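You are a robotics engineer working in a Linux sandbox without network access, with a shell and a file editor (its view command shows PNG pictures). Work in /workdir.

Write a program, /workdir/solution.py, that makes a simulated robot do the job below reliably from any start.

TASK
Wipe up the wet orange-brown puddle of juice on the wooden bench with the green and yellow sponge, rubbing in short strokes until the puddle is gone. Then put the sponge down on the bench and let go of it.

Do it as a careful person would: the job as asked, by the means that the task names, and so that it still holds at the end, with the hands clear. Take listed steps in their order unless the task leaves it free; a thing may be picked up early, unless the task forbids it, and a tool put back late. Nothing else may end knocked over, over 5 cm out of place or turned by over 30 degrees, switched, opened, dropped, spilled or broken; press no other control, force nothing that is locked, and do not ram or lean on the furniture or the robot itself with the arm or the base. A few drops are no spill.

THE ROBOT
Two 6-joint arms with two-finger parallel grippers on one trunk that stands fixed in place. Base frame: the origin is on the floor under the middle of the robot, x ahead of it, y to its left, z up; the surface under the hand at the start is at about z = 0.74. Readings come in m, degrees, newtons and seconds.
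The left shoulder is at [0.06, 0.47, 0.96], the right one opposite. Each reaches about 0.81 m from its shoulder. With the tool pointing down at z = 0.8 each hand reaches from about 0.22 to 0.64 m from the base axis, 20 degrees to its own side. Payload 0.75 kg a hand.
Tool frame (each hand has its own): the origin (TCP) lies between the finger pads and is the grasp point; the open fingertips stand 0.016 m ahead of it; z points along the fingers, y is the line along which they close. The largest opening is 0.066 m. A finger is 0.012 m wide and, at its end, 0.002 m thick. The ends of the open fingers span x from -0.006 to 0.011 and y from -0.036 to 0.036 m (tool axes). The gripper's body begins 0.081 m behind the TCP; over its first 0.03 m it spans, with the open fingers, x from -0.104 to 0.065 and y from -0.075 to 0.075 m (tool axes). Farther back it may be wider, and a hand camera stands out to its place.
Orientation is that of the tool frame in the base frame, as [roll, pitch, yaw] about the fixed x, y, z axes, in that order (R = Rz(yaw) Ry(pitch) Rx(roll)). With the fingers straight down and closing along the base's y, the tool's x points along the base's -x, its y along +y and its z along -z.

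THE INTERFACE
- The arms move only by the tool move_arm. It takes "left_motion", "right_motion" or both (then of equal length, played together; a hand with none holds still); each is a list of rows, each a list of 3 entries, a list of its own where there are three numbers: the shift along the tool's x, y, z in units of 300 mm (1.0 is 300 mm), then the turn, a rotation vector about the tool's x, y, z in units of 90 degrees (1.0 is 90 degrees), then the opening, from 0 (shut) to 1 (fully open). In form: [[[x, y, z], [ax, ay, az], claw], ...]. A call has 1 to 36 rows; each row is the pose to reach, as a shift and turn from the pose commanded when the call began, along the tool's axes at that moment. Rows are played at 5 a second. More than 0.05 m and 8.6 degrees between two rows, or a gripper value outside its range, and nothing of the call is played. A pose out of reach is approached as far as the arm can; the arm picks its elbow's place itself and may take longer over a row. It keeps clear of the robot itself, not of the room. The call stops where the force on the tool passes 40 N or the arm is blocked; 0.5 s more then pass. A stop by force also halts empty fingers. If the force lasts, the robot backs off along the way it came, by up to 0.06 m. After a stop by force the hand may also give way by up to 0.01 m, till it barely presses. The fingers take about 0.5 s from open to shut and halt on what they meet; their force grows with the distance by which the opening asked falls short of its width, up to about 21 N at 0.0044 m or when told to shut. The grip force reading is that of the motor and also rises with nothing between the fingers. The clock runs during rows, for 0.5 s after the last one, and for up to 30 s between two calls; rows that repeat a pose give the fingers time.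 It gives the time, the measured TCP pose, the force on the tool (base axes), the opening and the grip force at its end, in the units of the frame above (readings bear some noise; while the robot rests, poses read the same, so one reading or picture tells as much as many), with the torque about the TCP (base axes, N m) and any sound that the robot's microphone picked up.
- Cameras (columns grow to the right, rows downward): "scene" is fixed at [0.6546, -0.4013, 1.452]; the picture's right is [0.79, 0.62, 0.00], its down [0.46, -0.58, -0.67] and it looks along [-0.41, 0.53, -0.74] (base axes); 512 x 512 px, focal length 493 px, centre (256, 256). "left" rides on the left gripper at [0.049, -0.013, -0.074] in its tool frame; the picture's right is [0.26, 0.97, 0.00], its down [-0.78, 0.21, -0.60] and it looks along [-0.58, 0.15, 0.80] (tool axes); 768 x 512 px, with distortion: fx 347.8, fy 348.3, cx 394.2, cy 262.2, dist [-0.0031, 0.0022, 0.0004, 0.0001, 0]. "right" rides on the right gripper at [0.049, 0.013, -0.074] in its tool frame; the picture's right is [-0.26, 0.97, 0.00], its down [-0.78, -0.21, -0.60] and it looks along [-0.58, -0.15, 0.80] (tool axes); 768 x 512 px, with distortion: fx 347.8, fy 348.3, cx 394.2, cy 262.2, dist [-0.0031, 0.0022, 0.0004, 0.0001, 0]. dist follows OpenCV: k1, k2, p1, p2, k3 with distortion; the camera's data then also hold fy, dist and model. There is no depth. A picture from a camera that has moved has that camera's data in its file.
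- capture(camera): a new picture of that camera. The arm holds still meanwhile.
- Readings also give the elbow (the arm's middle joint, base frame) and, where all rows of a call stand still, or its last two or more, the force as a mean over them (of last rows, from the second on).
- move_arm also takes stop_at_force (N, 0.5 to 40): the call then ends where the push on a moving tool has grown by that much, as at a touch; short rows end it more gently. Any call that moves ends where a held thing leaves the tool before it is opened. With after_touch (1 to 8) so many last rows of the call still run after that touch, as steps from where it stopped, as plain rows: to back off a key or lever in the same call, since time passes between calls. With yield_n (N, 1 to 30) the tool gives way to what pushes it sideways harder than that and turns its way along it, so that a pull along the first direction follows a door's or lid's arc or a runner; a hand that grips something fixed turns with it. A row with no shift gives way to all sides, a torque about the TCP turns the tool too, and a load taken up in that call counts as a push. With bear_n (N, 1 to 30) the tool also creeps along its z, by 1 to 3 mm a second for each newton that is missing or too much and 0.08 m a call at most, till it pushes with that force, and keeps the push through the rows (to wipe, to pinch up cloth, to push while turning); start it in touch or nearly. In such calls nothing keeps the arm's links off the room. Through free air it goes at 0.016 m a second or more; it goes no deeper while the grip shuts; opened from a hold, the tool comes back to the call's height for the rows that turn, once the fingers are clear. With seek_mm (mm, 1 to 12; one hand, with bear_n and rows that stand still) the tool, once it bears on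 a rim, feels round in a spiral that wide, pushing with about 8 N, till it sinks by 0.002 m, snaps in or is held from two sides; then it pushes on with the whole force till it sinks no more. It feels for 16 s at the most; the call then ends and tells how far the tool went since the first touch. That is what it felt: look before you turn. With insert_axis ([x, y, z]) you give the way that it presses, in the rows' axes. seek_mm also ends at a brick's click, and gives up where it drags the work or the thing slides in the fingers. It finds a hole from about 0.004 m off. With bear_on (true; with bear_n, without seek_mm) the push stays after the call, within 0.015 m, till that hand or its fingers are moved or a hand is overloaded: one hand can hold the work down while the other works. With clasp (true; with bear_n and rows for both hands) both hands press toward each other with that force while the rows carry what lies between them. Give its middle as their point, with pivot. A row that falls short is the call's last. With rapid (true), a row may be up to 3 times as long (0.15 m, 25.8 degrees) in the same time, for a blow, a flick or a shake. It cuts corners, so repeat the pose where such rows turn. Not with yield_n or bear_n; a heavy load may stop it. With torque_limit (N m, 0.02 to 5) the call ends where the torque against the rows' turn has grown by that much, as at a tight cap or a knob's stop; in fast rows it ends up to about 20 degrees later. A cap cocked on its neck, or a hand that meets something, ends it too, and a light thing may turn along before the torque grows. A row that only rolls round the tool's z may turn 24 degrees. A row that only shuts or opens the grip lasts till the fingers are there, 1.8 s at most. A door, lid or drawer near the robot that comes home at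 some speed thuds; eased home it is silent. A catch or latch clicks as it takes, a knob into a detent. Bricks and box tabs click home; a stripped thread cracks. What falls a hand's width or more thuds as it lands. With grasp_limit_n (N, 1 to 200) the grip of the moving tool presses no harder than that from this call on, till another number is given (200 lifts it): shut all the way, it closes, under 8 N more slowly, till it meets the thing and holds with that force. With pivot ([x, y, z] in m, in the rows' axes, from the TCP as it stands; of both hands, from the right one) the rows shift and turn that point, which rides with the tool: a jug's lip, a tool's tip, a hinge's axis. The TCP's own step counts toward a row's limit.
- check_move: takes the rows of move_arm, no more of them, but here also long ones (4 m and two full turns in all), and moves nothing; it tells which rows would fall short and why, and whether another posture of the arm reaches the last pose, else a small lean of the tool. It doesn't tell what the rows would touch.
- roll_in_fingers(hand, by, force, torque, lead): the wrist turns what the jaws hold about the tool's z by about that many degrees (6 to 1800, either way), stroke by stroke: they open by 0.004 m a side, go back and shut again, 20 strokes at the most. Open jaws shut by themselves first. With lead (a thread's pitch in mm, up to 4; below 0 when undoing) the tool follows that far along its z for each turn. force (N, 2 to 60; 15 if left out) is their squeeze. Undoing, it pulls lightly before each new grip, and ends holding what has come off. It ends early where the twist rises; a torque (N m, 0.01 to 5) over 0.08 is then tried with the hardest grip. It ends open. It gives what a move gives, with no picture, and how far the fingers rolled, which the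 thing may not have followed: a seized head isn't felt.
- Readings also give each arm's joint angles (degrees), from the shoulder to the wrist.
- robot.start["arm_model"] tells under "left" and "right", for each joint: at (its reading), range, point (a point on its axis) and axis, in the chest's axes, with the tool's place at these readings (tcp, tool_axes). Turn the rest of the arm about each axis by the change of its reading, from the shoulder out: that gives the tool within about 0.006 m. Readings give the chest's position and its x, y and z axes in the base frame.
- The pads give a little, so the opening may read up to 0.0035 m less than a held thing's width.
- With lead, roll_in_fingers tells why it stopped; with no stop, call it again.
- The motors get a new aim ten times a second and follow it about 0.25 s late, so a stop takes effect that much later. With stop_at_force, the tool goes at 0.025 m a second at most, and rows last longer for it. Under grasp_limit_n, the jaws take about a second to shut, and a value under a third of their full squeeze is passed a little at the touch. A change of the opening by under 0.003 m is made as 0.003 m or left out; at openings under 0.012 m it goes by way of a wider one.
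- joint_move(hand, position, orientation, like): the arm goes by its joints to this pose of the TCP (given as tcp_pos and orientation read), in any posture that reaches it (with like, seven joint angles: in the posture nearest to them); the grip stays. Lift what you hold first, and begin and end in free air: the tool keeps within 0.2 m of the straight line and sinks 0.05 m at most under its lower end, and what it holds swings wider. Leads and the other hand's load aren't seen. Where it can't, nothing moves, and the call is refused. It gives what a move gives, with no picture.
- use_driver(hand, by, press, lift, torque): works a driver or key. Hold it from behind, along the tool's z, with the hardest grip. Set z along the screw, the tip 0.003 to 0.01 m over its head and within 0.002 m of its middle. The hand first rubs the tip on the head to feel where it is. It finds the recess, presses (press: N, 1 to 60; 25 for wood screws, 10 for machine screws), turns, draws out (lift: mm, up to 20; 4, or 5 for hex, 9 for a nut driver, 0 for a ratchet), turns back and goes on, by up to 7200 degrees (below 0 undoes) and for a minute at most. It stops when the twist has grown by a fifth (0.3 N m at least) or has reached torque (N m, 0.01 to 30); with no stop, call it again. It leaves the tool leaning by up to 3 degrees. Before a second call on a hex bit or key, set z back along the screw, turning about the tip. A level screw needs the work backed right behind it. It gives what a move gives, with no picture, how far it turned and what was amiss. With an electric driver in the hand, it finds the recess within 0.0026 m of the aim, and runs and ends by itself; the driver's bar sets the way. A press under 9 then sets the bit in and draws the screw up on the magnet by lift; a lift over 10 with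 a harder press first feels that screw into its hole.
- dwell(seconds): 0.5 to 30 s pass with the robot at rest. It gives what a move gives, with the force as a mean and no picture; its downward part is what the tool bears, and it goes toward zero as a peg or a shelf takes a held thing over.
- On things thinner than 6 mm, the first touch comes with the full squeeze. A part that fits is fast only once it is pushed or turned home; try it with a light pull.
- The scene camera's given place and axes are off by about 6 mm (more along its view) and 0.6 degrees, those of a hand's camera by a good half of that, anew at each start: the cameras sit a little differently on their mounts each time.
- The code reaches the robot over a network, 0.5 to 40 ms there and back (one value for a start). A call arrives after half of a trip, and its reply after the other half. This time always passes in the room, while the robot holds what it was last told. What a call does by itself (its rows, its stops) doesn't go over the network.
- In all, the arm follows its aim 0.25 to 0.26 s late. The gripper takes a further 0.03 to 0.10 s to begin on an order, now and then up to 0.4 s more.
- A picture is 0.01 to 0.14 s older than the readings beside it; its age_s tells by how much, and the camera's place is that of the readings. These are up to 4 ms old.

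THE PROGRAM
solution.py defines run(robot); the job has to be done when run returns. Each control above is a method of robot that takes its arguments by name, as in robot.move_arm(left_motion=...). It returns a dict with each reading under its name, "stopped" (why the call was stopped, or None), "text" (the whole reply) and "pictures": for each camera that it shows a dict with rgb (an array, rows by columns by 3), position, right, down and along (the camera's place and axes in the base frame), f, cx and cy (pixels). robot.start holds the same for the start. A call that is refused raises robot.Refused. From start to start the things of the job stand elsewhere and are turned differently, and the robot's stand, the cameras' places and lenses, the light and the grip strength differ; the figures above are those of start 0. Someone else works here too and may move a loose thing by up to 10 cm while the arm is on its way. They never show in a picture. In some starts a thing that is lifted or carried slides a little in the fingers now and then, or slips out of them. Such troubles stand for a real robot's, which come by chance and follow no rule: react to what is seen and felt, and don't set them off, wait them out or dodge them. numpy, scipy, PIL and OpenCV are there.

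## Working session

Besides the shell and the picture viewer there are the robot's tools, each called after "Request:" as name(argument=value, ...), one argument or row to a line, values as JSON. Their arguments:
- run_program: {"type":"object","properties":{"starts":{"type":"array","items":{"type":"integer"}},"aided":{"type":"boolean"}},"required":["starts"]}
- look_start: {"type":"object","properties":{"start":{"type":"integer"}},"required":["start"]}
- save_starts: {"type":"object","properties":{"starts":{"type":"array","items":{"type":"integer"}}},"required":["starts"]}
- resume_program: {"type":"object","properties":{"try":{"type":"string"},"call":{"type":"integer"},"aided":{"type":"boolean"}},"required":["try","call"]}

Start 0 reads:
time: 0.0
left_tcp_pos: [0.3821, 0.1709, 0.9846]
left_orientation: [179.5, -0.4, 179.9]
left_ft_force: [-0.8, -0.3, -0.8]
left_ft_torque: [0.05, 0.03, 0.02]
left_finger_gap: 0.066
left_grip_force: 0.0
left_joint angles: [42.9, 17.1, 0.0, 81.5, -0.1, 82.1, 42.8]
left_elbow: [0.1659, 0.3709, 1.229]
right_tcp_pos: [0.3253, -0.1388, 1.0504]
right_orientation: [-179.6, -0.5, -179.9]
right_ft_force: [-0.5, 0.0, 0.7]
right_ft_torque: [-0.04, 0.03, -0.01]
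right_finger_gap: 0.066
right_grip_force: 0.1
right_joint angles: [51.3, 13.3, 0.0, 74.5, 0.1, 92.9, 51.1]
right_elbow: [0.139, -0.3709, 1.238]
chest position: [-0.0001, -0.0, 0.96]
chest axes: [[1.0, -0.0002, 0.0], [0.0002, 1.0, 0.0], [0.0, 0.0, 1.0]]
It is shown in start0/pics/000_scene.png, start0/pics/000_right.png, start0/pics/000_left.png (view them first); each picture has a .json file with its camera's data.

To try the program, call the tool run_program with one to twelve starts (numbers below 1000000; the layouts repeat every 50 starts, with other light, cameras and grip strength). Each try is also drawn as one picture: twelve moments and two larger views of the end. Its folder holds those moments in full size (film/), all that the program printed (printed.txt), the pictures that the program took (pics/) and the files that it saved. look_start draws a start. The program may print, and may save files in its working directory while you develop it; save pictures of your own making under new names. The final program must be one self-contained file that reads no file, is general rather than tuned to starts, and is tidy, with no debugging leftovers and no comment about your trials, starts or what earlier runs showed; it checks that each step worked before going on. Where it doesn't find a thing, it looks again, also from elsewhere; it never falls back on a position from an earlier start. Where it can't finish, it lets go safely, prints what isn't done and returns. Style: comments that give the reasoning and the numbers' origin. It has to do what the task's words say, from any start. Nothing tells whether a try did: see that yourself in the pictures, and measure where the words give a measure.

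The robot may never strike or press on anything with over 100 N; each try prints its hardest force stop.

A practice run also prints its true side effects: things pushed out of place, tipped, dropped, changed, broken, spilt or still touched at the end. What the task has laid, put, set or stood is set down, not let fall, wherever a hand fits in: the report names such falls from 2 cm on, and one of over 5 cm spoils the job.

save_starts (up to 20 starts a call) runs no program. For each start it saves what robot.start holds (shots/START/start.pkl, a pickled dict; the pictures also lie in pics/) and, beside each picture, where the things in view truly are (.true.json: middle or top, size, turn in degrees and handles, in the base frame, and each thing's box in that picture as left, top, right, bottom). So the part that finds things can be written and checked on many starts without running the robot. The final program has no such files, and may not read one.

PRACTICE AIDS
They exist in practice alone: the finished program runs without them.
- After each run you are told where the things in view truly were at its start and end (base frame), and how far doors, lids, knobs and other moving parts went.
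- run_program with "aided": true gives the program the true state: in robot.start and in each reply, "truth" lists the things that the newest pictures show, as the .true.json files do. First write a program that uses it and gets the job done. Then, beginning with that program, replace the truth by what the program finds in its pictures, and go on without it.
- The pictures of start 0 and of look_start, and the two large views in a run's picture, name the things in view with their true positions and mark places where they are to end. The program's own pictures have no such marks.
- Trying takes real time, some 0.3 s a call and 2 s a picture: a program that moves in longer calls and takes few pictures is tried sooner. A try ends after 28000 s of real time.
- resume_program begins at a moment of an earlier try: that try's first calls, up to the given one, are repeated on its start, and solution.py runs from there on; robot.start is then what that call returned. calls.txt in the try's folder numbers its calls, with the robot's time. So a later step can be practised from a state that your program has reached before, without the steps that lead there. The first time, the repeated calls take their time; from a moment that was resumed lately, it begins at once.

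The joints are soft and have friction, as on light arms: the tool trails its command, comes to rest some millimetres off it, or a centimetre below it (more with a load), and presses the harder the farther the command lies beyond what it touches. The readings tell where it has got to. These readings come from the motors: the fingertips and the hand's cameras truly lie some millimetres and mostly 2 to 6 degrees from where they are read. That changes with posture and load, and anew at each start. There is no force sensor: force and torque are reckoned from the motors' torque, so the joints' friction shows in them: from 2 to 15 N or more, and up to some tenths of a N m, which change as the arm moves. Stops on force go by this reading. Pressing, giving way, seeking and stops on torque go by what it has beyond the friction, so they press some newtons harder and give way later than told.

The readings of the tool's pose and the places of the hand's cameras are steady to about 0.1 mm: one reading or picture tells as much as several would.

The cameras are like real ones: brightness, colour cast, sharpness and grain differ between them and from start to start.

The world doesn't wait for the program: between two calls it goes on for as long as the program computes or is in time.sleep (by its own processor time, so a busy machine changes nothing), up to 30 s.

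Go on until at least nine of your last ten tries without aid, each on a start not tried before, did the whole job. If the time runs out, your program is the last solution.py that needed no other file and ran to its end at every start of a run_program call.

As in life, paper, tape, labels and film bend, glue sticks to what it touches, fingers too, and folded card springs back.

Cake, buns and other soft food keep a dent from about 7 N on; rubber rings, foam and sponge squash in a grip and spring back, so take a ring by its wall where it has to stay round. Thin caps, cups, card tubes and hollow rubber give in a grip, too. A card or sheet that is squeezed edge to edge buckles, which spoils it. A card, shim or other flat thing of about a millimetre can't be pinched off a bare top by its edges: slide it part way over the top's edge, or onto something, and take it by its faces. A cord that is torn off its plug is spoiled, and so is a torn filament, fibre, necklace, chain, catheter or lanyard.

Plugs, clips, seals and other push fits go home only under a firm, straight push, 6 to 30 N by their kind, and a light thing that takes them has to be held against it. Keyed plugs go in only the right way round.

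```bash
cd /workdir; ls -laR . | head -50; cat start0/pics/*.json; nproc; python3 -c "import cv2, numpy, scipy; print(cv2.__version__, numpy.__version__, scipy.__version__)"
```

```text
.:
total 16
drwxr-xr-x  4 agent agent 4096 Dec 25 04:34 .
drwxr-xr-x 22 root  root  4096 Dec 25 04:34 ..
drwxr-xr-x  2 agent agent 4096 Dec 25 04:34 pics
drwxr-xr-x  3 agent agent 4096 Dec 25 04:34 start0

./pics:
total 8
drwxr-xr-x 2 agent agent 4096 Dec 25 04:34 .
drwxr-xr-x 4 agent agent 4096 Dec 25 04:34 ..

./start0:
total 12
drwxr-xr-x 3 agent agent 4096 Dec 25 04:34 .
drwxr-xr-x 4 agent agent 4096 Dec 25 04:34 ..
drwxr-xr-x 2 agent agent 4096 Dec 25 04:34 pics

./start0/pics:
total 1352
drwxr-xr-x 2 agent agent   4096 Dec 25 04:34 .
drwxr-xr-x 3 agent agent   4096 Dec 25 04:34 ..
-rw-r--r-- 1 agent agent    274 Jan  1  1970 000_left.json
-rw-r--r-- 1 agent agent 541281 Jan  1  1970 000_left.png
-rw-r--r-- 1 agent agent    277 Jan  1  1970 000_right.json
-rw-r--r-- 1 agent agent 448947 Jan  1  1970 000_right.png
-rw-r--r-- 1 agent agent    196 Jan  1  1970 000_scene.json
-rw-r--r-- 1 agent agent 368464 Jan  1  1970 000_scene.png
{"position": [0.3341, 0.158, 1.0583], "right": [-0.2551, 0.9669, 0.0094], "down": [0.7794, 0.1999, 0.5937], "along": [0.5722, 0.1587, -0.8046], "f": 347.8, "cx": 394.2, "cy": 262.2, "fy": 348.3, "dist": [-0.0031, 0.0022, 0.0004, 0.0001, 0], "model": "radial", "age_s": 0.04}{"position": [0.2775, -0.1246, 1.1248], "right": [0.2537, 0.9673, -0.01], "down": [0.7805, -0.1986, 0.5928], "along": [0.5714, -0.1582, -0.8053], "f": 347.8, "cx": 394.2, "cy": 262.2, "fy": 348.3, "dist": [-0.0031, 0.0022, 0.0004, 0.0001, 0], "model": "radial", "age_s": 0.042}{"position": [0.6546, -0.4013, 1.452], "right": [0.7884, 0.6152, 0.0], "down": [0.4563, -0.5847, -0.6707], "along":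 [-0.4126, 0.5288, -0.7417], "f": 493.3, "cx": 256.0, "cy": 256.0, "age_s": 0.04}2
4.12.0 2.3.5 1.16.1
```

View /workdir/start0/pics/000_scene.png

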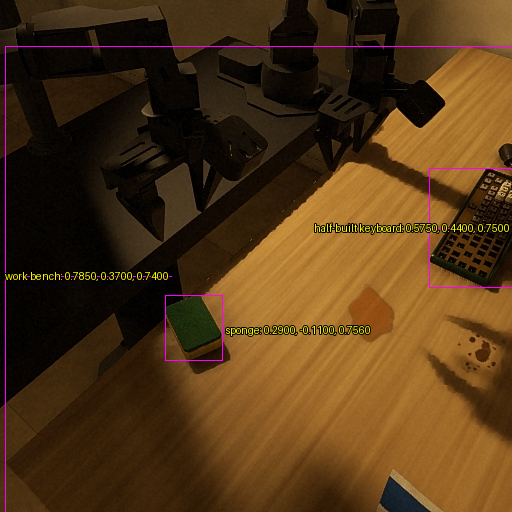

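View /workdir/start0/pics/000_right.png

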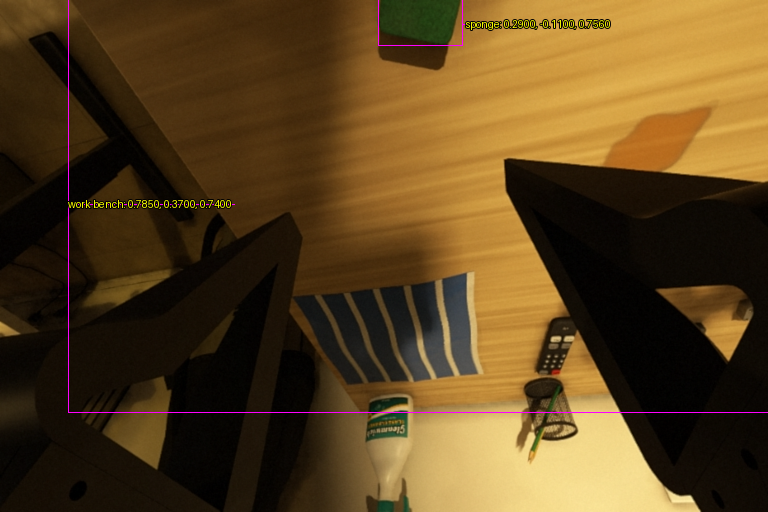

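View /workdir/start0/pics/000_left.png

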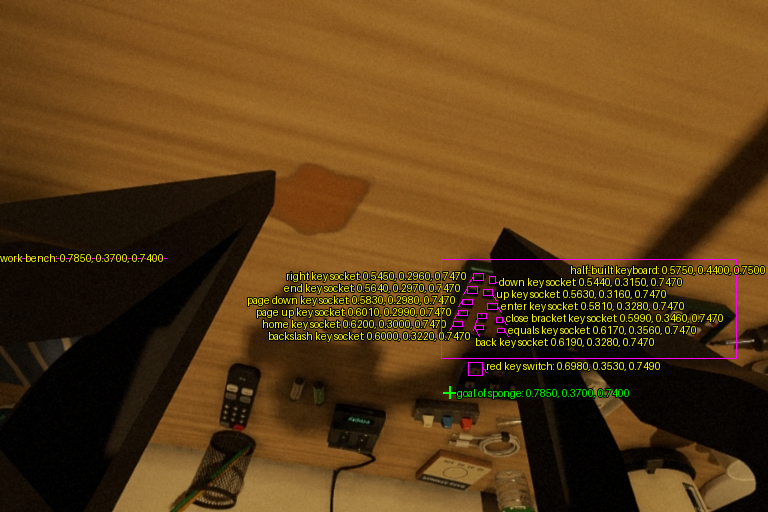

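Request:
save_starts(
  starts=[0,1,2,3,4,5,6,7,8,9,10,11,12,13,14,15,16,17,18,19],
)

```text
shots/0: start.pkl, pics/000_scene.true.json, pics/000_right.true.json, pics/000_left.true.json
shots/1: start.pkl, pics/000_scene.true.json, pics/000_right.true.json, pics/000_left.true.json
shots/2: start.pkl, pics/000_scene.true.json, pics/000_right.true.json, pics/000_left.true.json
shots/3: start.pkl, pics/000_scene.true.json, pics/000_right.true.json, pics/000_left.true.json
shots/4: start.pkl, pics/000_scene.true.json, pics/000_right.true.json, pics/000_left.true.json
shots/5: start.pkl, pics/000_scene.true.json, pics/000_right.true.json, pics/000_left.true.json
shots/6: start.pkl, pics/000_scene.true.json, pics/000_right.true.json, pics/000_left.true.json
shots/7: start.pkl, pics/000_scene.true.json, pics/000_right.true.json, pics/000_left.true.json
shots/8: start.pkl, pics/000_scene.true.json, pics/000_right.true.json, pics/000_left.true.json
shots/9: start.pkl, pics/000_scene.true.json, pics/000_right.true.json, pics/000_left.true.json
shots/10: start.pkl, pics/000_scene.true.json, pics/000_right.true.json, pics/000_left.true.json
shots/11: start.pkl, pics/000_scene.true.json, pics/000_right.true.json, pics/000_left.true.json
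shots/12: start.pkl, pics/000_scene.true.json, pics/000_right.true.json, pics/000_left.true.json
shots/13: start.pkl, pics/000_scene.true.json, pics/000_right.true.json, pics/000_left.true.json
shots/14: start.pkl, pics/000_scene.true.json, pics/000_right.true.json, pics/000_left.true.json
shots/15: start.pkl, pics/000_scene.true.json, pics/000_right.true.json, pics/000_left.true.json
shots/16: start.pkl, pics/000_scene.true.json, pics/000_right.true.json, pics/000_left.true.json
shots/17: start.pkl, pics/000_scene.true.json, pics/000_right.true.json, pics/000_left.true.json
shots/18: start.pkl, pics/000_scene.true.json, pics/000_right.true.json, pics/000_left.true.json
shots/19: start.pkl, pics/000_scene.true.json, pics/000_right.true.json, pics/000_left.true.json
```

```bash
cd /workdir; ls shots/0 shots/0/pics; cat shots/0/pics/000_scene.true.json | head -c 3000; echo; python3 -c "
import pickle
d=pickle.load(open('shots/0/start.pkl','rb'))
for k,v in d.items():
    if k=='pictures':
        for c,p in v.items(): print(c,{a:(b if a!='rgb' else b.shape) for a,b in p.items()})
    else: print(repr(k),repr(v))
"
```

```text
shots/0:
pics
start.pkl

shots/0/pics:
000_left.json
000_left.png
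000_left.true.json
000_right.json
000_right.png
000_right.true.json
000_scene.json
000_scene.png
000_scene.true.json
{"time_s": 0.0, "things": [{"name": "sponge", "centre": [0.29, -0.11, 0.756], "corners": [[0.343, -0.101, 0.743], [0.261, -0.065, 0.757], [0.237, -0.119, 0.743], [0.319, -0.155, 0.743]], "top_z": 0.772, "box": [165, 295, 222, 360]}, {"name": "work bench", "top": [0.785, 0.37, 0.74], "size": [1.54, 0.59], "yaw": -90.0, "box": [5, 46, 512, 512]}, {"name": "right key socket", "centre": [0.545, 0.296, 0.747], "moves": "slides", "axis": [0.0, 0.0, -1.0], "now": -0.0, "shut_open": [0.0, 0.0]}, {"name": "down key socket", "centre": [0.544, 0.315, 0.747], "moves": "slides", "axis": [0.0, 0.0, -1.0], "now": -0.0, "shut_open": [0.0, 0.0]}, {"name": "end key socket", "centre": [0.564, 0.297, 0.747], "moves": "slides", "axis": [0.0, 0.0, -1.0], "now": -0.0, "shut_open": [0.0, 0.0]}, {"name": "up key socket", "centre": [0.563, 0.316, 0.747], "moves": "slides", "axis": [0.0, 0.0, -1.0], "now": -0.0, "shut_open": [0.0, 0.0]}, {"name": "page down key socket", "centre": [0.583, 0.298, 0.747], "moves": "slides", "axis": [0.0, 0.0, -1.0], "now": -0.0, "shut_open": [0.0, 0.0]}, {"name": "page up key socket", "centre": [0.601, 0.299, 0.747], "moves": "slides", "axis": [0.0, 0.0, -1.0], "now": -0.0, "shut_open": [0.0, 0.0]}, {"name": "enter key socket", "centre": [0.581, 0.328, 0.747], "moves": "slides", "axis": [0.0, 0.0, -1.0], "now": -0.0, "shut_open": [0.0, 0.0]}, {"name": "backslash key socket", "centre": [0.6, 0.322, 0.747], "moves": "slides", "axis": [0.0, 0.0, -1.0], "now": -0.0, "shut_open": [0.0, 0.0]}, {"name": "home key socket", "centre": [0.62, 0.3, 0.747], "moves": "slides", "axis": [0.0, 0.0, -1.0], "now": -0.0, "shut_open": [0.0, 0.0]}, {"name": "close bracket key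 socket", "centre": [0.599, 0.346, 0.747], "moves": "slides", "axis": [0.0, 0.0, -1.0], "now": -0.0, "shut_open": [0.0, 0.0]}, {"name": "back key socket", "centre": [0.619, 0.328, 0.747], "moves": "slides", "axis": [0.0, 0.0, -1.0], "now": -0.0, "shut_open": [0.0, 0.0]}, {"name": "equals key socket", "centre": [0.617, 0.356, 0.747], "moves": "slides", "axis": [0.0, 0.0, -1.0], "now": -0.0, "shut_open": [0.0, 0.0]}, {"name": "half-built keyboard", "centre": [0.575, 0.44, 0.75], "size": [0.32, 0.111, 0.02], "yaw": -87.0, "tilt": 0, "foot_top_z": [0.74, 0.76], "box": [429, 168, 512, 287]}, {"name": "red key switch", "centre": [0.698, 0.353, 0.749], "size": [0.016, 0.016, 0.011], "yaw": -85.0, "tilt": 0, "foot_top_z": [0.744, 0.755]}]}
'stopped' None
'text' 'time: 0.0\nleft_tcp_pos: [0.3821, 0.1709, 0.9846]\nleft_orientation: [179.5, -0.4, 179.9]\nleft_ft_force: [-0.8, -0.3, -0.8]\nleft_ft_torque: [0.05, 0.03, 0.02]\nleft_finger_gap: 0.066\nleft_grip_force: 0.0\nleft_joint angles: [42.9, 17.1, 0.0, 81.5, -0.1, 82.1, 42.8]\nleft_elbow: [0.1659, 0.3709, 1.229]\nright_tcp_pos: [0.3253, -0.1388, 1.0504]\nright_orientation: [-179.6, -0.5, -179.9]\nright_ft_force: [-0.5, 0.0, 0.7]\nright_ft_torque: [-0.04, 0.03, -0.01]\nright_finger_gap: 0.066\nright_grip_force: 0.1\nright_joint angles: [51.3, 13.3, 0.0, 74.5, 0.1, 92.9, 51.1]\nright_elbow: [0.139, -0.3709, 1.238]\nchest position: [-0.0001, -0.0, 0.96]\nchest axes: [[1.0, -0.0002, 0.0], [0.0002, 1.0, 0.0], [0.0, 0.0, 1.0]]'
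'time' 0.0
'left_tcp_pos' [0.3821, 0.1709, 0.9846]
'left_orientation' [179.5, -0.4, 179.9]
'left_ft_force' [-0.8, -0.3, -0.8]
'left_ft_torque' [0.05, 0.03, 0.02]
'left_finger_gap' 0.066
'left_grip_force' 0.0
'left_joint angles' [42.9, 17.1, 0.0, 81.5, -0.1, 82.1, 42.8]
'left_elbow' [0.1659, 0.3709, 1.229]
'right_tcp_pos' [0.3253, -0.1388, 1.0504]
'right_orientation' [-179.6, -0.5, -179.9]
'right_ft_force' [-0.5, 0.0, 0.7]
'right_ft_torque' [-0.04, 0.03, -0.01]
'right_finger_gap' 0.066
'right_grip_force' 0.1
'right_joint angles' [51.3, 13.3, 0.0, 74.5, 0.1, 92.9, 51.1]
'right_elbow' [0.139, -0.3709, 1.238]
'chest position' [-0.0001, -0.0, 0.96]
'chest axes' [[1.0, -0.0002, 0.0], [0.0002, 1.0, 0.0], [0.0, 0.0, 1.0]]
scene {'position': array([ 0.6546, -0.4013,  1.452 ]), 'right': array([0.7884, 0.6152, 0.    ]), 'down': array([ 0.4563, -0.5847, -0.6707]), 'along': array([-0.4126,  0.5288, -0.7417]), 'f': 493.3, 'cx': 256.0, 'cy': 256.0, 'age_s': 0.04, 'rgb': (512, 512, 3)}
right {'position': array([ 0.2775, -0.1246,  1.1248]), 'right': array([ 0.2537,  0.9673, -0.01  ]), 'down': array([ 0.7805, -0.1986,  0.5928]), 'along': array([ 0.5714, -0.1582, -0.8053]), 'f': 347.8, 'cx': 394.2, 'cy': 262.2, 'fy': 348.3, 'dist': array([-0.0031,  0.0022,  0.0004,  0.0001,  0.    ]), 'model': 'radial', 'age_s': 0.042, 'rgb': (512, 768, 3)}
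left {'position': array([0.3341, 0.158 , 1.0583]), 'right': array([-0.2551,  0.9669,  0.0094]), 'down': array([0.7794, 0.1999, 0.5937]), 'along': array([ 0.5722,  0.1587, -0.8046]), 'f': 347.8, 'cx': 394.2, 'cy': 262.2, 'fy': 348.3, 'dist': array([-0.0031,  0.0022,  0.0004,  0.0001,  0.    ]), 'model': 'radial', 'age_s': 0.04, 'rgb': (512, 768, 3)}
'arm_model' {'left': {'at': [42.93, 17.1, 0.0, 81.51, -0.1, 82.09, 42.84], 'range': [[-175.0, 175.0], [-104.0, 70.0], [0.0, 0.0], [2.0, 178.0], [-175.0, 175.0], [-105.0, 126.0], [-175.0, 175.0]], 'point': [[0.06, 0.47, -0.048], [0.06, 0.47, 0.0], [0.06, 0.47, 0.0], [0.1662, 0.3712, 0.2692], [0.311, 0.2365, 0.2393], [0.3834, 0.1691, 0.2244], [0.3826, 0.1701, 0.1196]], 'axis': [[0.0, 0.0, -1.0], [0.6811, 0.7322, 0.0], [0.0, 0.0, 0.0], [0.6811, 0.7322, 0.0], [-0.724, 0.6734, 0.1496], [0.6813, 0.732, 0.0017], [0.0076, -0.0095, 0.9999]], 'slides': [False, False, False, False, False, False, False], 'tcp': [0.382, 0.171, 0.0246], 'tool_axes': [[-1.0, 0.0009, 0.0068], [0.001, 1.0, 0.0095], [-0.0068, 0.0095, -0.9999]]}, 'right': {'at': [51.28, 13.26, 0.0, 74.47, 0.13, 92.91, 51.11], 'range': [[-175.0, 175.0], [-104.0, 70.0], [0.0, 0.0], [2.0, 178.0], [-175.0, 175.0], [-105.0, 126.0], [-175.0, 175.0]], 'point': [[0.06, -0.47, -0.0481], [0.06, -0.47, 0.0], [0.06, -0.47, 0.0], [0.1393, -0.3711, 0.2783], [0.2643, -0.2152, 0.2863], [0.3268, -0.1372, 0.2903], [0.3259, -0.138, 0.1855]], 'axis': [[0.0, 0.0, 1.0], [-0.7802, 0.6255, 0.0], [0.0, 0.0, 0.0], [-0.7802, 0.6255, 0.0], [0.625, 0.7796, 0.0397], [-0.7803, 0.6255, 0.0023], [-0.0087, -0.0072, -0.9999]], 'slides': [False, False, False, False, False, False, False], 'tcp': [0.3251, -0.1387, 0.0905], 'tool_axes': [[-1.0, -0.0023, 0.008], [-0.0023, 1.0, -0.0072], [-0.0079, -0.0072, -0.9999]]}}
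```

Request:
save_starts(
  starts=[20,21,22,23,24,25,26,27,28,29,30,31,32,33,34,35,36,37,38,39],
)

```text
shots/20: start.pkl, pics/000_scene.true.json, pics/000_right.true.json, pics/000_left.true.json
shots/21: start.pkl, pics/000_scene.true.json, pics/000_right.true.json, pics/000_left.true.json
shots/22: start.pkl, pics/000_scene.true.json, pics/000_right.true.json, pics/000_left.true.json
shots/23: start.pkl, pics/000_scene.true.json, pics/000_right.true.json, pics/000_left.true.json
shots/24: start.pkl, pics/000_scene.true.json, pics/000_right.true.json, pics/000_left.true.json
shots/25: start.pkl, pics/000_scene.true.json, pics/000_right.true.json, pics/000_left.true.json
shots/26: start.pkl, pics/000_scene.true.json, pics/000_right.true.json, pics/000_left.true.json
shots/27: start.pkl, pics/000_scene.true.json, pics/000_right.true.json, pics/000_left.true.json
shots/28: start.pkl, pics/000_scene.true.json, pics/000_right.true.json, pics/000_left.true.json
shots/29: start.pkl, pics/000_scene.true.json, pics/000_right.true.json, pics/000_left.true.json
shots/30: start.pkl, pics/000_scene.true.json, pics/000_right.true.json, pics/000_left.true.json
shots/31: start.pkl, pics/000_scene.true.json, pics/000_right.true.json, pics/000_left.true.json
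shots/32: start.pkl, pics/000_scene.true.json, pics/000_right.true.json, pics/000_left.true.json
shots/33: start.pkl, pics/000_scene.true.json, pics/000_right.true.json, pics/000_left.true.json
shots/34: start.pkl, pics/000_scene.true.json, pics/000_right.true.json, pics/000_left.true.json
shots/35: start.pkl, pics/000_scene.true.json, pics/000_right.true.json, pics/000_left.true.json
shots/36: start.pkl, pics/000_scene.true.json, pics/000_right.true.json, pics/000_left.true.json
shots/37: start.pkl, pics/000_scene.true.json, pics/000_right.true.json, pics/000_left.true.json
shots/38: start.pkl, pics/000_scene.true.json, pics/000_right.true.json, pics/000_left.true.json
shots/39: start.pkl, pics/000_scene.true.json, pics/000_right.true.json, pics/000_left.true.json
```

```bash
cd /workdir; mkdir -p dev; cat > dev/mont.py <<'E'
import pickle, numpy as np, cv2, json, sys
def load(s): return pickle.load(open(f'/workdir/shots/{s}/start.pkl','rb'))
def mont(ims, cols, w=None):
    if w: ims=[cv2.resize(i,(w,int(i.shape[0]*w/i.shape[1])),interpolation=cv2.INTER_AREA) for i in ims]
    while len(ims)%cols: ims.append(np.zeros_like(ims[0]))
    return np.vstack([np.hstack(ims[i:i+cols]) for i in range(0,len(ims),cols)])
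if __name__=='__main__':
    for k in range(2):
        ims=[]
        for s in range(k*20,k*20+20):
            im=load(s)['pictures']['scene']['rgb'][...,::-1].copy()
            cv2.putText(im,str(s),(5,30),0,1,(255,255,255),2); ims.append(im)
        cv2.imwrite(f'/workdir/dev/scene{k}.png',mont(ims,5,384))
    for s in range(40):
        d=load(s)
        T={}
        for c in ['scene','left','right']:
            for t in json.load(open(f'/workdir/shots/{s}/pics/000_{c}.true.json'))['things']: T[t['name']]=t
        sp=T.get('sponge')
        c=np.array(sp['corners']); e1=c[1]-c[0]; e2=c[2]-c[1]
        print(s,sp['centre'],sp['top_z'],np.round([np.linalg.norm(e1[:2]),np.linalg.norm(e2[:2]),np.degrees(np.arctan2(e1[1],e1[0]))],3),T['work bench']['top'],T['work bench']['yaw'],d['left_tcp_pos'],d['right_tcp_pos'],d['pictures']['scene']['position'],[n for n in T if 'socket' not in n and n not in('sponge','work bench')])
E
python3 dev/mont.py
```

```text
0 [0.29, -0.11, 0.756] 0.772 [9.00000e-02 5.90000e-02 1.56297e+02] [0.785, 0.37, 0.74] -90.0 [0.3821, 0.1709, 0.9846] [0.3253, -0.1388, 1.0504] [ 0.6546 -0.4013  1.452 ] ['half-built keyboard', 'red key switch']
1 [0.411, -0.033, 0.756] 0.772 [5.90000e-02 8.90000e-02 1.09654e+02] [0.685, 0.42, 0.74] -90.0 [0.3708, 0.2652, 1.0039] [0.2876, -0.0368, 1.0403] [-0.2986  0.5509  1.6517] []
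2 [0.36, -0.11, 0.756] 0.772 [9.00000e-02 6.00000e-02 1.34549e+02] [0.735, 0.42, 0.74] -90.0 [0.3689, 0.1978, 1.0022] [0.3482, -0.0645, 1.0069] [ 0.7567 -0.1965  1.4541] ['half-built keyboard', 'red key switch']
3 [0.465, -0.123, 0.756] 0.772 [9.00000e-02 6.00000e-02 1.27763e+02] [0.685, 0.37, 0.74] -90.0 [0.3866, 0.1573, 0.9494] [0.3961, -0.1327, 0.9609] [ 0.6276 -0.5676  1.2762] ['switch stem']
4 [0.289, -0.04, 0.756] 0.772 [9.00000e-02 6.00000e-02 1.12865e+02] [0.785, 0.37, 0.74] -90.0 [0.3412, 0.2419, 1.0181] [0.3377, -0.1052, 0.9843] [0.7694 0.1869 1.5066] []
5 [0.255, -0.163, 0.756] 0.772 [6.00000e-02 9.00000e-02 1.05422e+02] [0.685, 0.37, 0.74] -90.0 [0.3308, 0.1265, 0.9843] [0.3992, -0.1224, 0.9591] [ 0.7964 -0.5913  1.6818] ['dish cloth', 'red key switch', 'channel down button', 'half-built keyboard', 'volume down button']
6 [0.497, -0.009, 0.756] 0.772 [8.90000e-02 6.00000e-02 1.30462e+02] [0.735, 0.37, 0.74] -90.0 [0.3935, 0.2943, 0.9463] [0.3423, -0.0904, 1.0075] [ 0.8455 -0.3238  1.2563] []
7 [0.525, -0.107, 0.756] 0.772 [6.00000e-02 9.00000e-02 1.08435e+02] [0.735, 0.37, 0.74] -90.0 [0.4195, 0.2626, 0.9627] [0.3382, -0.1043, 0.974] [ 0.5622 -0.3542  1.5246] []
8 [0.321, -0.268, 0.756] 0.772 [6.00000e-02 9.00000e-02 1.34326e+02] [0.685, 0.32, 0.74] -90.0 [0.3464, 0.0705, 1.014] [0.4347, -0.3071, 0.9469] [ 0.7115 -0.1128  1.4968] ['dish cloth', 'red key switch', 'half-built keyboard']
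9 [0.41, -0.17, 0.756] 0.772 [8.9000e-02 6.0000e-02 8.8713e+01] [0.685, 0.37, 0.74] -90.0 [0.3964, 0.2079, 1.0025] [0.3932, -0.1408, 0.9488] [-0.0969 -0.3906  1.3832] []
10 [0.288, -0.031, 0.756] 0.772 [8.9000e-02 6.0000e-02 1.4044e+02] [0.685, 0.37, 0.74] -90.0 [0.426, 0.2631, 0.9562] [0.401, -0.1167, 0.9583] [0.7401 0.0169 1.4433] []
11 [0.402, -0.01, 0.756] 0.772 [9.00000e-02 5.90000e-02 1.50018e+02] [0.735, 0.37, 0.74] -90.0 [0.4502, 0.3326, 0.9785] [0.2804, -0.0725, 1.0457] [-0.0553  0.4289  1.4304] ['switch stem']
12 [0.373, -0.222, 0.756] 0.772 [8.9000e-02 5.9000e-02 9.5774e+01] [0.685, 0.32, 0.74] -90.0 [0.3362, 0.111, 1.0036] [0.3751, -0.1832, 0.961] [ 0.8851 -0.5737  1.638 ] ['switch stem', 'half-built keyboard', 'dish cloth', 'red key switch', 'channel down button', 'brown key switch']
13 [0.375, -0.118, 0.756] 0.772 [9.00000e-02 6.00000e-02 1.69066e+02] [0.685, 0.37, 0.74] -90.0 [0.3665, 0.2013, 1.0291] [0.2817, -0.0703, 1.0487] [0.0107 0.3438 1.4666] []
14 [0.408, -0.14, 0.756] 0.772 [9.00000e-02 6.00000e-02 1.35451e+02] [0.685, 0.32, 0.74] -90.0 [0.3227, 0.1458, 1.0079] [0.3298, -0.1287, 1.0221] [0.7362 0.2236 1.422 ] []
15 [0.415, 0.009, 0.756] 0.772 [6.00000e-02 8.90000e-02 1.32979e+02] [0.685, 0.42, 0.74] -90.0 [0.4096, 0.2611, 0.9496] [0.2875, -0.0371, 1.0406] [-0.1786  0.4356  1.2884] []
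16 [0.328, -0.154, 0.756] 0.772 [9.00000e-02 6.00000e-02 1.57135e+02] [0.735, 0.32, 0.74] -90.0 [0.3893, 0.1515, 0.9656] [0.3333, -0.1203, 1.0216] [ 0.3128 -0.6266  1.2981] []
17 [0.467, -0.102, 0.756] 0.772 [8.90000e-02 5.90000e-02 1.32274e+02] [0.685, 0.37, 0.74] -90.0 [0.3546, 0.2218, 0.9938] [0.3346, -0.1157, 1.0262] [ 0.8373 -0.3764  1.275 ] []
18 [0.498, 0.034, 0.756] 0.772 [9.00000e-02 6.00000e-02 1.42237e+02] [0.735, 0.42, 0.74] -90.0 [0.3585, 0.2603, 1.0313] [0.2812, -0.0712, 1.0455] [0.8059 0.013  1.4518] []
19 [0.266, 0.069, 0.756] 0.772 [6.10000e-02 9.00000e-02 1.20801e+02] [0.735, 0.42, 0.74] -90.0 [0.4327, 0.4008, 0.9799] [0.2889, -0.0203, 0.9987] [0.8175 0.0475 1.4557] []
20 [0.461, -0.153, 0.756] 0.772 [5.90000e-02 9.00000e-02 1.63393e+02] [0.735, 0.37, 0.74] -90.0 [0.3202, 0.1522, 1.0212] [0.3311, -0.1258, 1.0173] [ 0.8211 -0.4008  1.3061] []
21 [0.43, -0.089, 0.756] 0.772 [5.90000e-02 8.90000e-02 1.37726e+02] [0.685, 0.32, 0.74] -90.0 [0.3326, 0.1211, 1.0124] [0.3297, -0.1291, 0.9997] [0.6054 0.3088 1.4611] []
22 [0.347, -0.09, 0.756] 0.772 [6.00000e-02 9.00000e-02 1.61565e+02] [0.685, 0.37, 0.74] -90.0 [0.3649, 0.204, 1.0374] [0.2828, -0.0634, 1.0201] [ 0.7946 -0.3076  1.2451] []
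23 [0.356, -0.186, 0.756] 0.772 [5.90000e-02 9.10000e-02 1.33636e+02] [0.685, 0.37, 0.74] -90.0 [0.3341, 0.1184, 1.0018] [0.2771, -0.086, 1.0502] [0.7079 0.5484 1.6956] ['red key switch', 'half-built keyboard']
24 [0.443, -0.096, 0.756] 0.772 [5.90000e-02 9.00000e-02 1.26098e+02] [0.685, 0.42, 0.74] -90.0 [0.4125, 0.226, 1.0129] [0.3392, -0.1, 1.0267] [ 0.5665 -0.3444  1.4897] []
25 [0.408, -0.123, 0.756] 0.772 [8.90000e-02 6.00000e-02 1.16565e+02] [0.685, 0.37, 0.74] -90.0 [0.4564, 0.2975, 0.9899] [0.3234, -0.1429, 1.0156] [-0.0533 -0.3879  1.3944] []
26 [0.405, -0.169, 0.756] 0.772 [9.0000e-02 6.0000e-02 9.2545e+01] [0.685, 0.37, 0.74] -90.0 [0.3228, 0.1442, 1.0046] [0.3789, -0.1765, 1.0002] [ 0.866  -0.6325  1.5852] ['half-built keyboard', 'red key switch', 'dish cloth', 'brown key switch']
27 [0.262, -0.068, 0.756] 0.772 [9.00000e-02 6.00000e-02 1.65809e+02] [0.685, 0.32, 0.74] -90.0 [0.3813, 0.1714, 0.9819] [0.3261, -0.1377, 0.9896] [-0.0363 -0.4221  1.4004] []
28 [0.243, -0.168, 0.756] 0.772 [9.00000e-02 6.00000e-02 1.77455e+02] [0.685, 0.37, 0.74] -90.0 [0.3184, 0.1552, 1.0365] [0.3358, -0.1129, 1.0396] [ 0.7745 -0.1654  1.4019] []
29 [0.279, 0.017, 0.756] 0.772 [8.90000e-02 6.00000e-02 1.38633e+02] [0.685, 0.42, 0.74] -90.0 [0.3696, 0.2572, 1.0032] [0.286, -0.0397, 0.9223] [0.6598 0.3874 1.4559] []
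30 [0.358, -0.031, 0.756] 0.772 [9.0000e-02 6.0000e-02 1.2369e+02] [0.685, 0.37, 0.74] -90.0 [0.3655, 0.2033, 0.9952] [0.3344, -0.1171, 1.0383] [ 0.7381 -0.2504  1.3348] []
31 [0.275, 0.106, 0.756] 0.772 [6.00000e-02 8.90000e-02 1.45784e+02] [0.685, 0.42, 0.74] -90.0 [0.3754, 0.3636, 1.0223] [0.2895, 0.0032, 0.9209] [0.3639 0.8052 1.291 ] []
32 [0.385, -0.156, 0.756] 0.772 [6.00000e-02 9.00000e-02 1.56425e+02] [0.735, 0.32, 0.74] -90.0 [0.3254, 0.141, 1.0295] [0.3216, -0.1477, 1.0243] [ 0.6995 -0.3636  1.4006] []
33 [0.454, -0.035, 0.756] 0.772 [9.00000e-02 5.90000e-02 1.74289e+02] [0.685, 0.37, 0.74] -90.0 [0.4319, 0.3207, 1.0086] [0.3907, -0.1485, 0.9748] [0.7727 0.1882 1.4691] []
34 [0.394, -0.192, 0.756] 0.772 [6.00000e-02 9.00000e-02 1.51314e+02] [0.685, 0.32, 0.74] -90.0 [0.3957, 0.1354, 0.9427] [0.3706, -0.1926, 0.9498] [0.7797 0.6744 1.5286] []
35 [0.247, -0.04, 0.756] 0.772 [6.0000e-02 8.9000e-02 8.9045e+01] [0.735, 0.42, 0.74] -90.0 [0.3364, 0.2487, 1.0506] [0.3482, -0.0622, 0.9888] [ 0.6215 -0.3598  1.4245] []
36 [0.304, 0.035, 0.756] 0.772 [9.0000e-02 5.9000e-02 9.0637e+01] [0.685, 0.37, 0.74] -90.0 [0.3938, 0.304, 0.947] [0.3511, -0.0411, 0.9588] [0.61   0.4291 1.4612] []
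37 [0.372, -0.209, 0.756] 0.772 [8.90000e-02 6.00000e-02 1.37726e+02] [0.685, 0.37, 0.74] -90.0 [0.3318, 0.123, 0.9982] [0.3917, -0.1432, 0.9492] [ 0.8851 -0.2572  1.2856] ['dish cloth', 'channel down button', 'red key switch', 'half-built keyboard', 'volume down button', 'channel up button']
38 [0.442, -0.142, 0.756] 0.772 [6.0000e-02 9.0000e-02 1.4313e+02] [0.685, 0.37, 0.74] -90.0 [0.3814, 0.1723, 0.9747] [0.4043, -0.1053, 0.9663] [0.7529 0.1147 1.4896] []
39 [0.391, -0.172, 0.756] 0.772 [6.0000e-02 9.0000e-02 1.2956e+02] [0.685, 0.37, 0.74] -90.0 [0.3899, 0.1512, 0.9628] [0.3288, -0.1316, 0.9916] [ 0.8166 -0.3912  1.2693] []
```

View /workdir/dev/scene0.png

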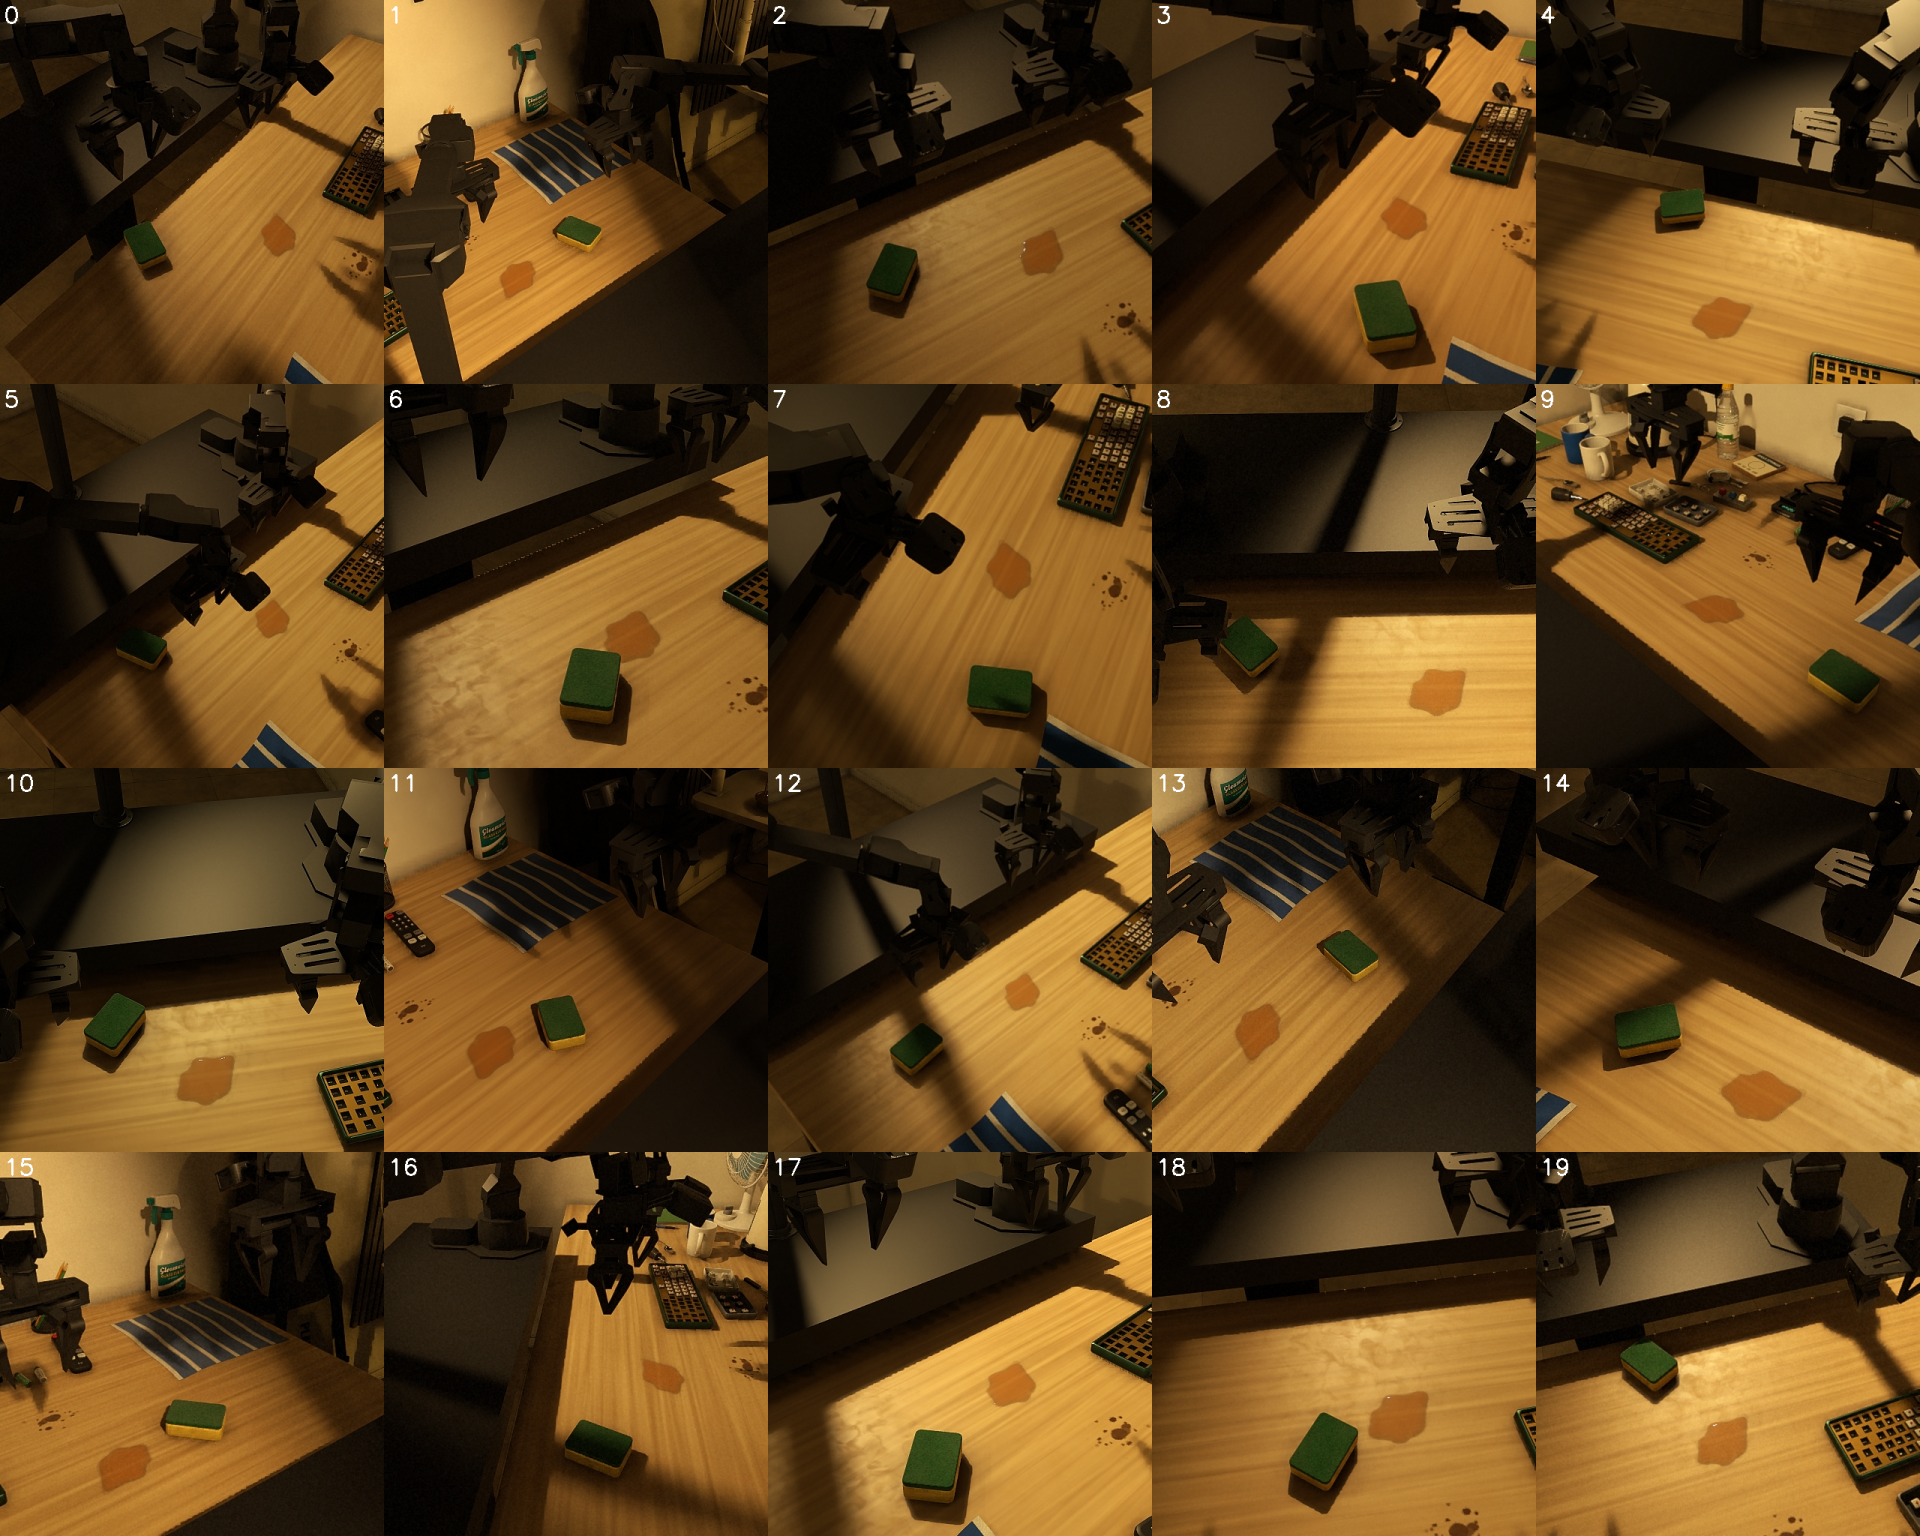

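View /workdir/dev/scene1.png

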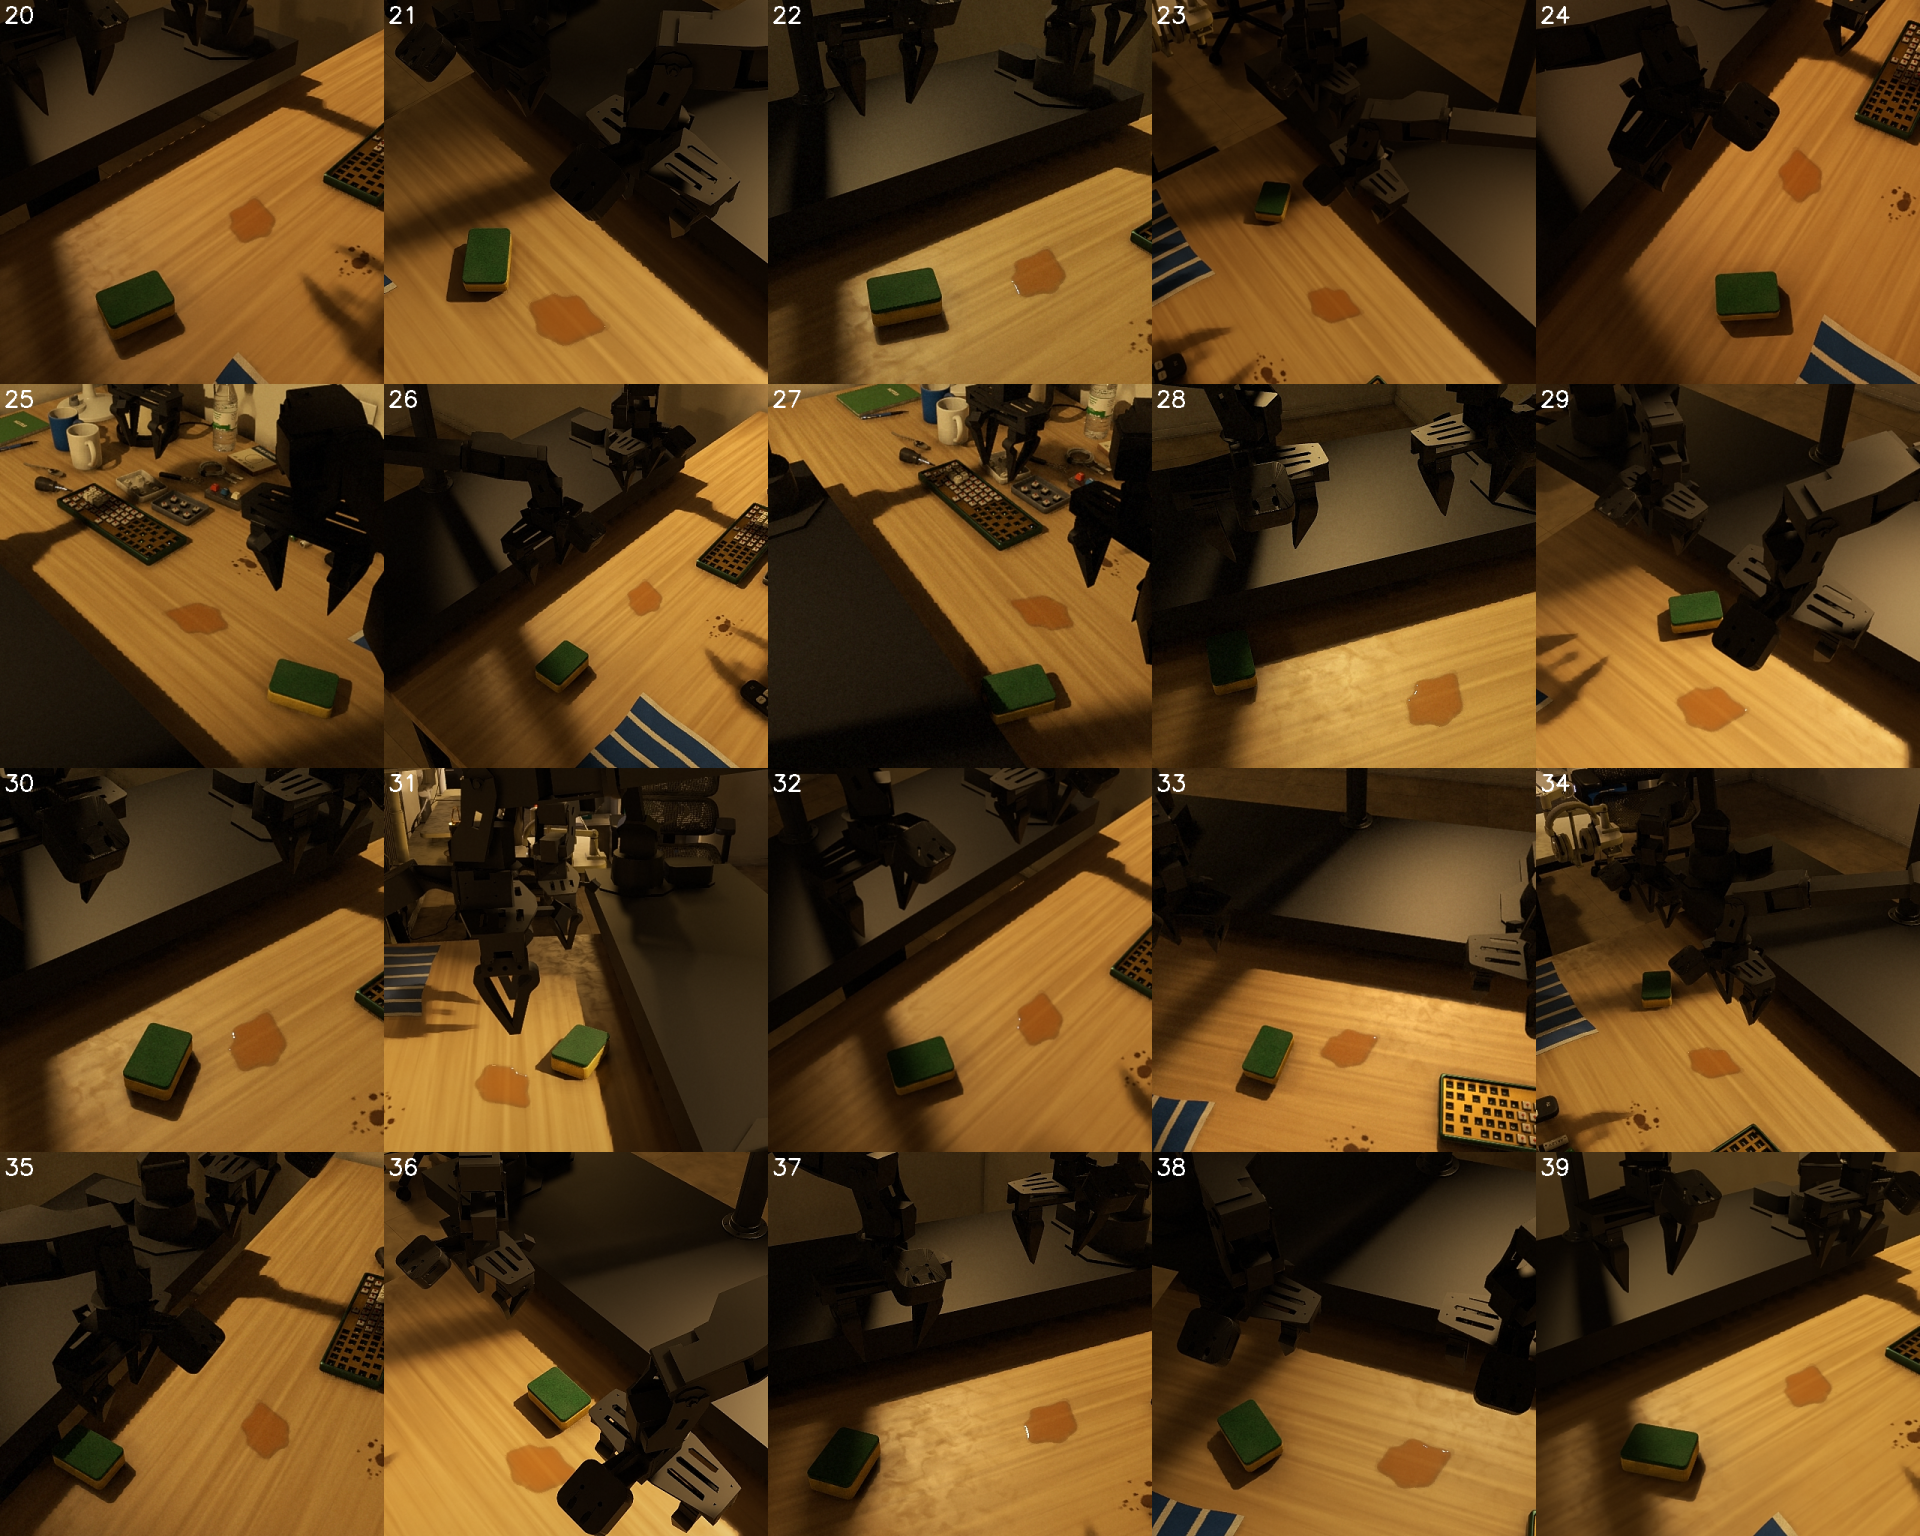

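```bash
cd /workdir; cat > dev/rect.py <<'E'
from mont import *
def proj(p,P):
    d=P-p['position']; z=d@p['along']
    return np.stack([p['cx']+p['f']*(d@p['right'])/z, p['cy']+p.get('fy',p['f'])*(d@p['down'])/z],-1)
def rect(p,z,x0=0.1,x1=0.8,y0=-0.45,y1=0.45,s=0.002):
    xs=np.arange(x1,x0,-s); ys=np.arange(y1,y0,-s)
    X,Y=np.meshgrid(xs,ys,indexing='ij')
    uv=proj(p,np.stack([X,Y,np.full_like(X,z)],-1)).astype(np.float32)
    return cv2.remap(p['rgb'],uv[...,0],uv[...,1],cv2.INTER_LINEAR)
if __name__=='__main__':
    ims=[]
    for s in range(20):
        d=load(s); im=rect(d['pictures']['scene'],0.74)[...,::-1].copy()
        im=(255*(im/255.)**0.7).astype(np.uint8)
        for x in np.arange(0.2,0.8,0.1):
            for y in np.arange(-0.4,0.45,0.1): cv2.circle(im,(int((0.45-y)/0.002),int((0.8-x)/0.002)),2 if abs(y)>.01 else 3,(255,255,255),-1)
        for sy in (0.47,-0.47): cv2.circle(im,(int((0.45-sy)/0.002),int((0.8-0.06)/0.002)),int(0.58/0.002),(255,255,0),1)
        cv2.putText(im,str(s),(5,30),0,1,(255,255,255),2); ims.append(im)
    cv2.imwrite('/workdir/dev/rect.png',mont(ims,4))
E
cd dev; python3 rect.py
```

```text
(no output)
```

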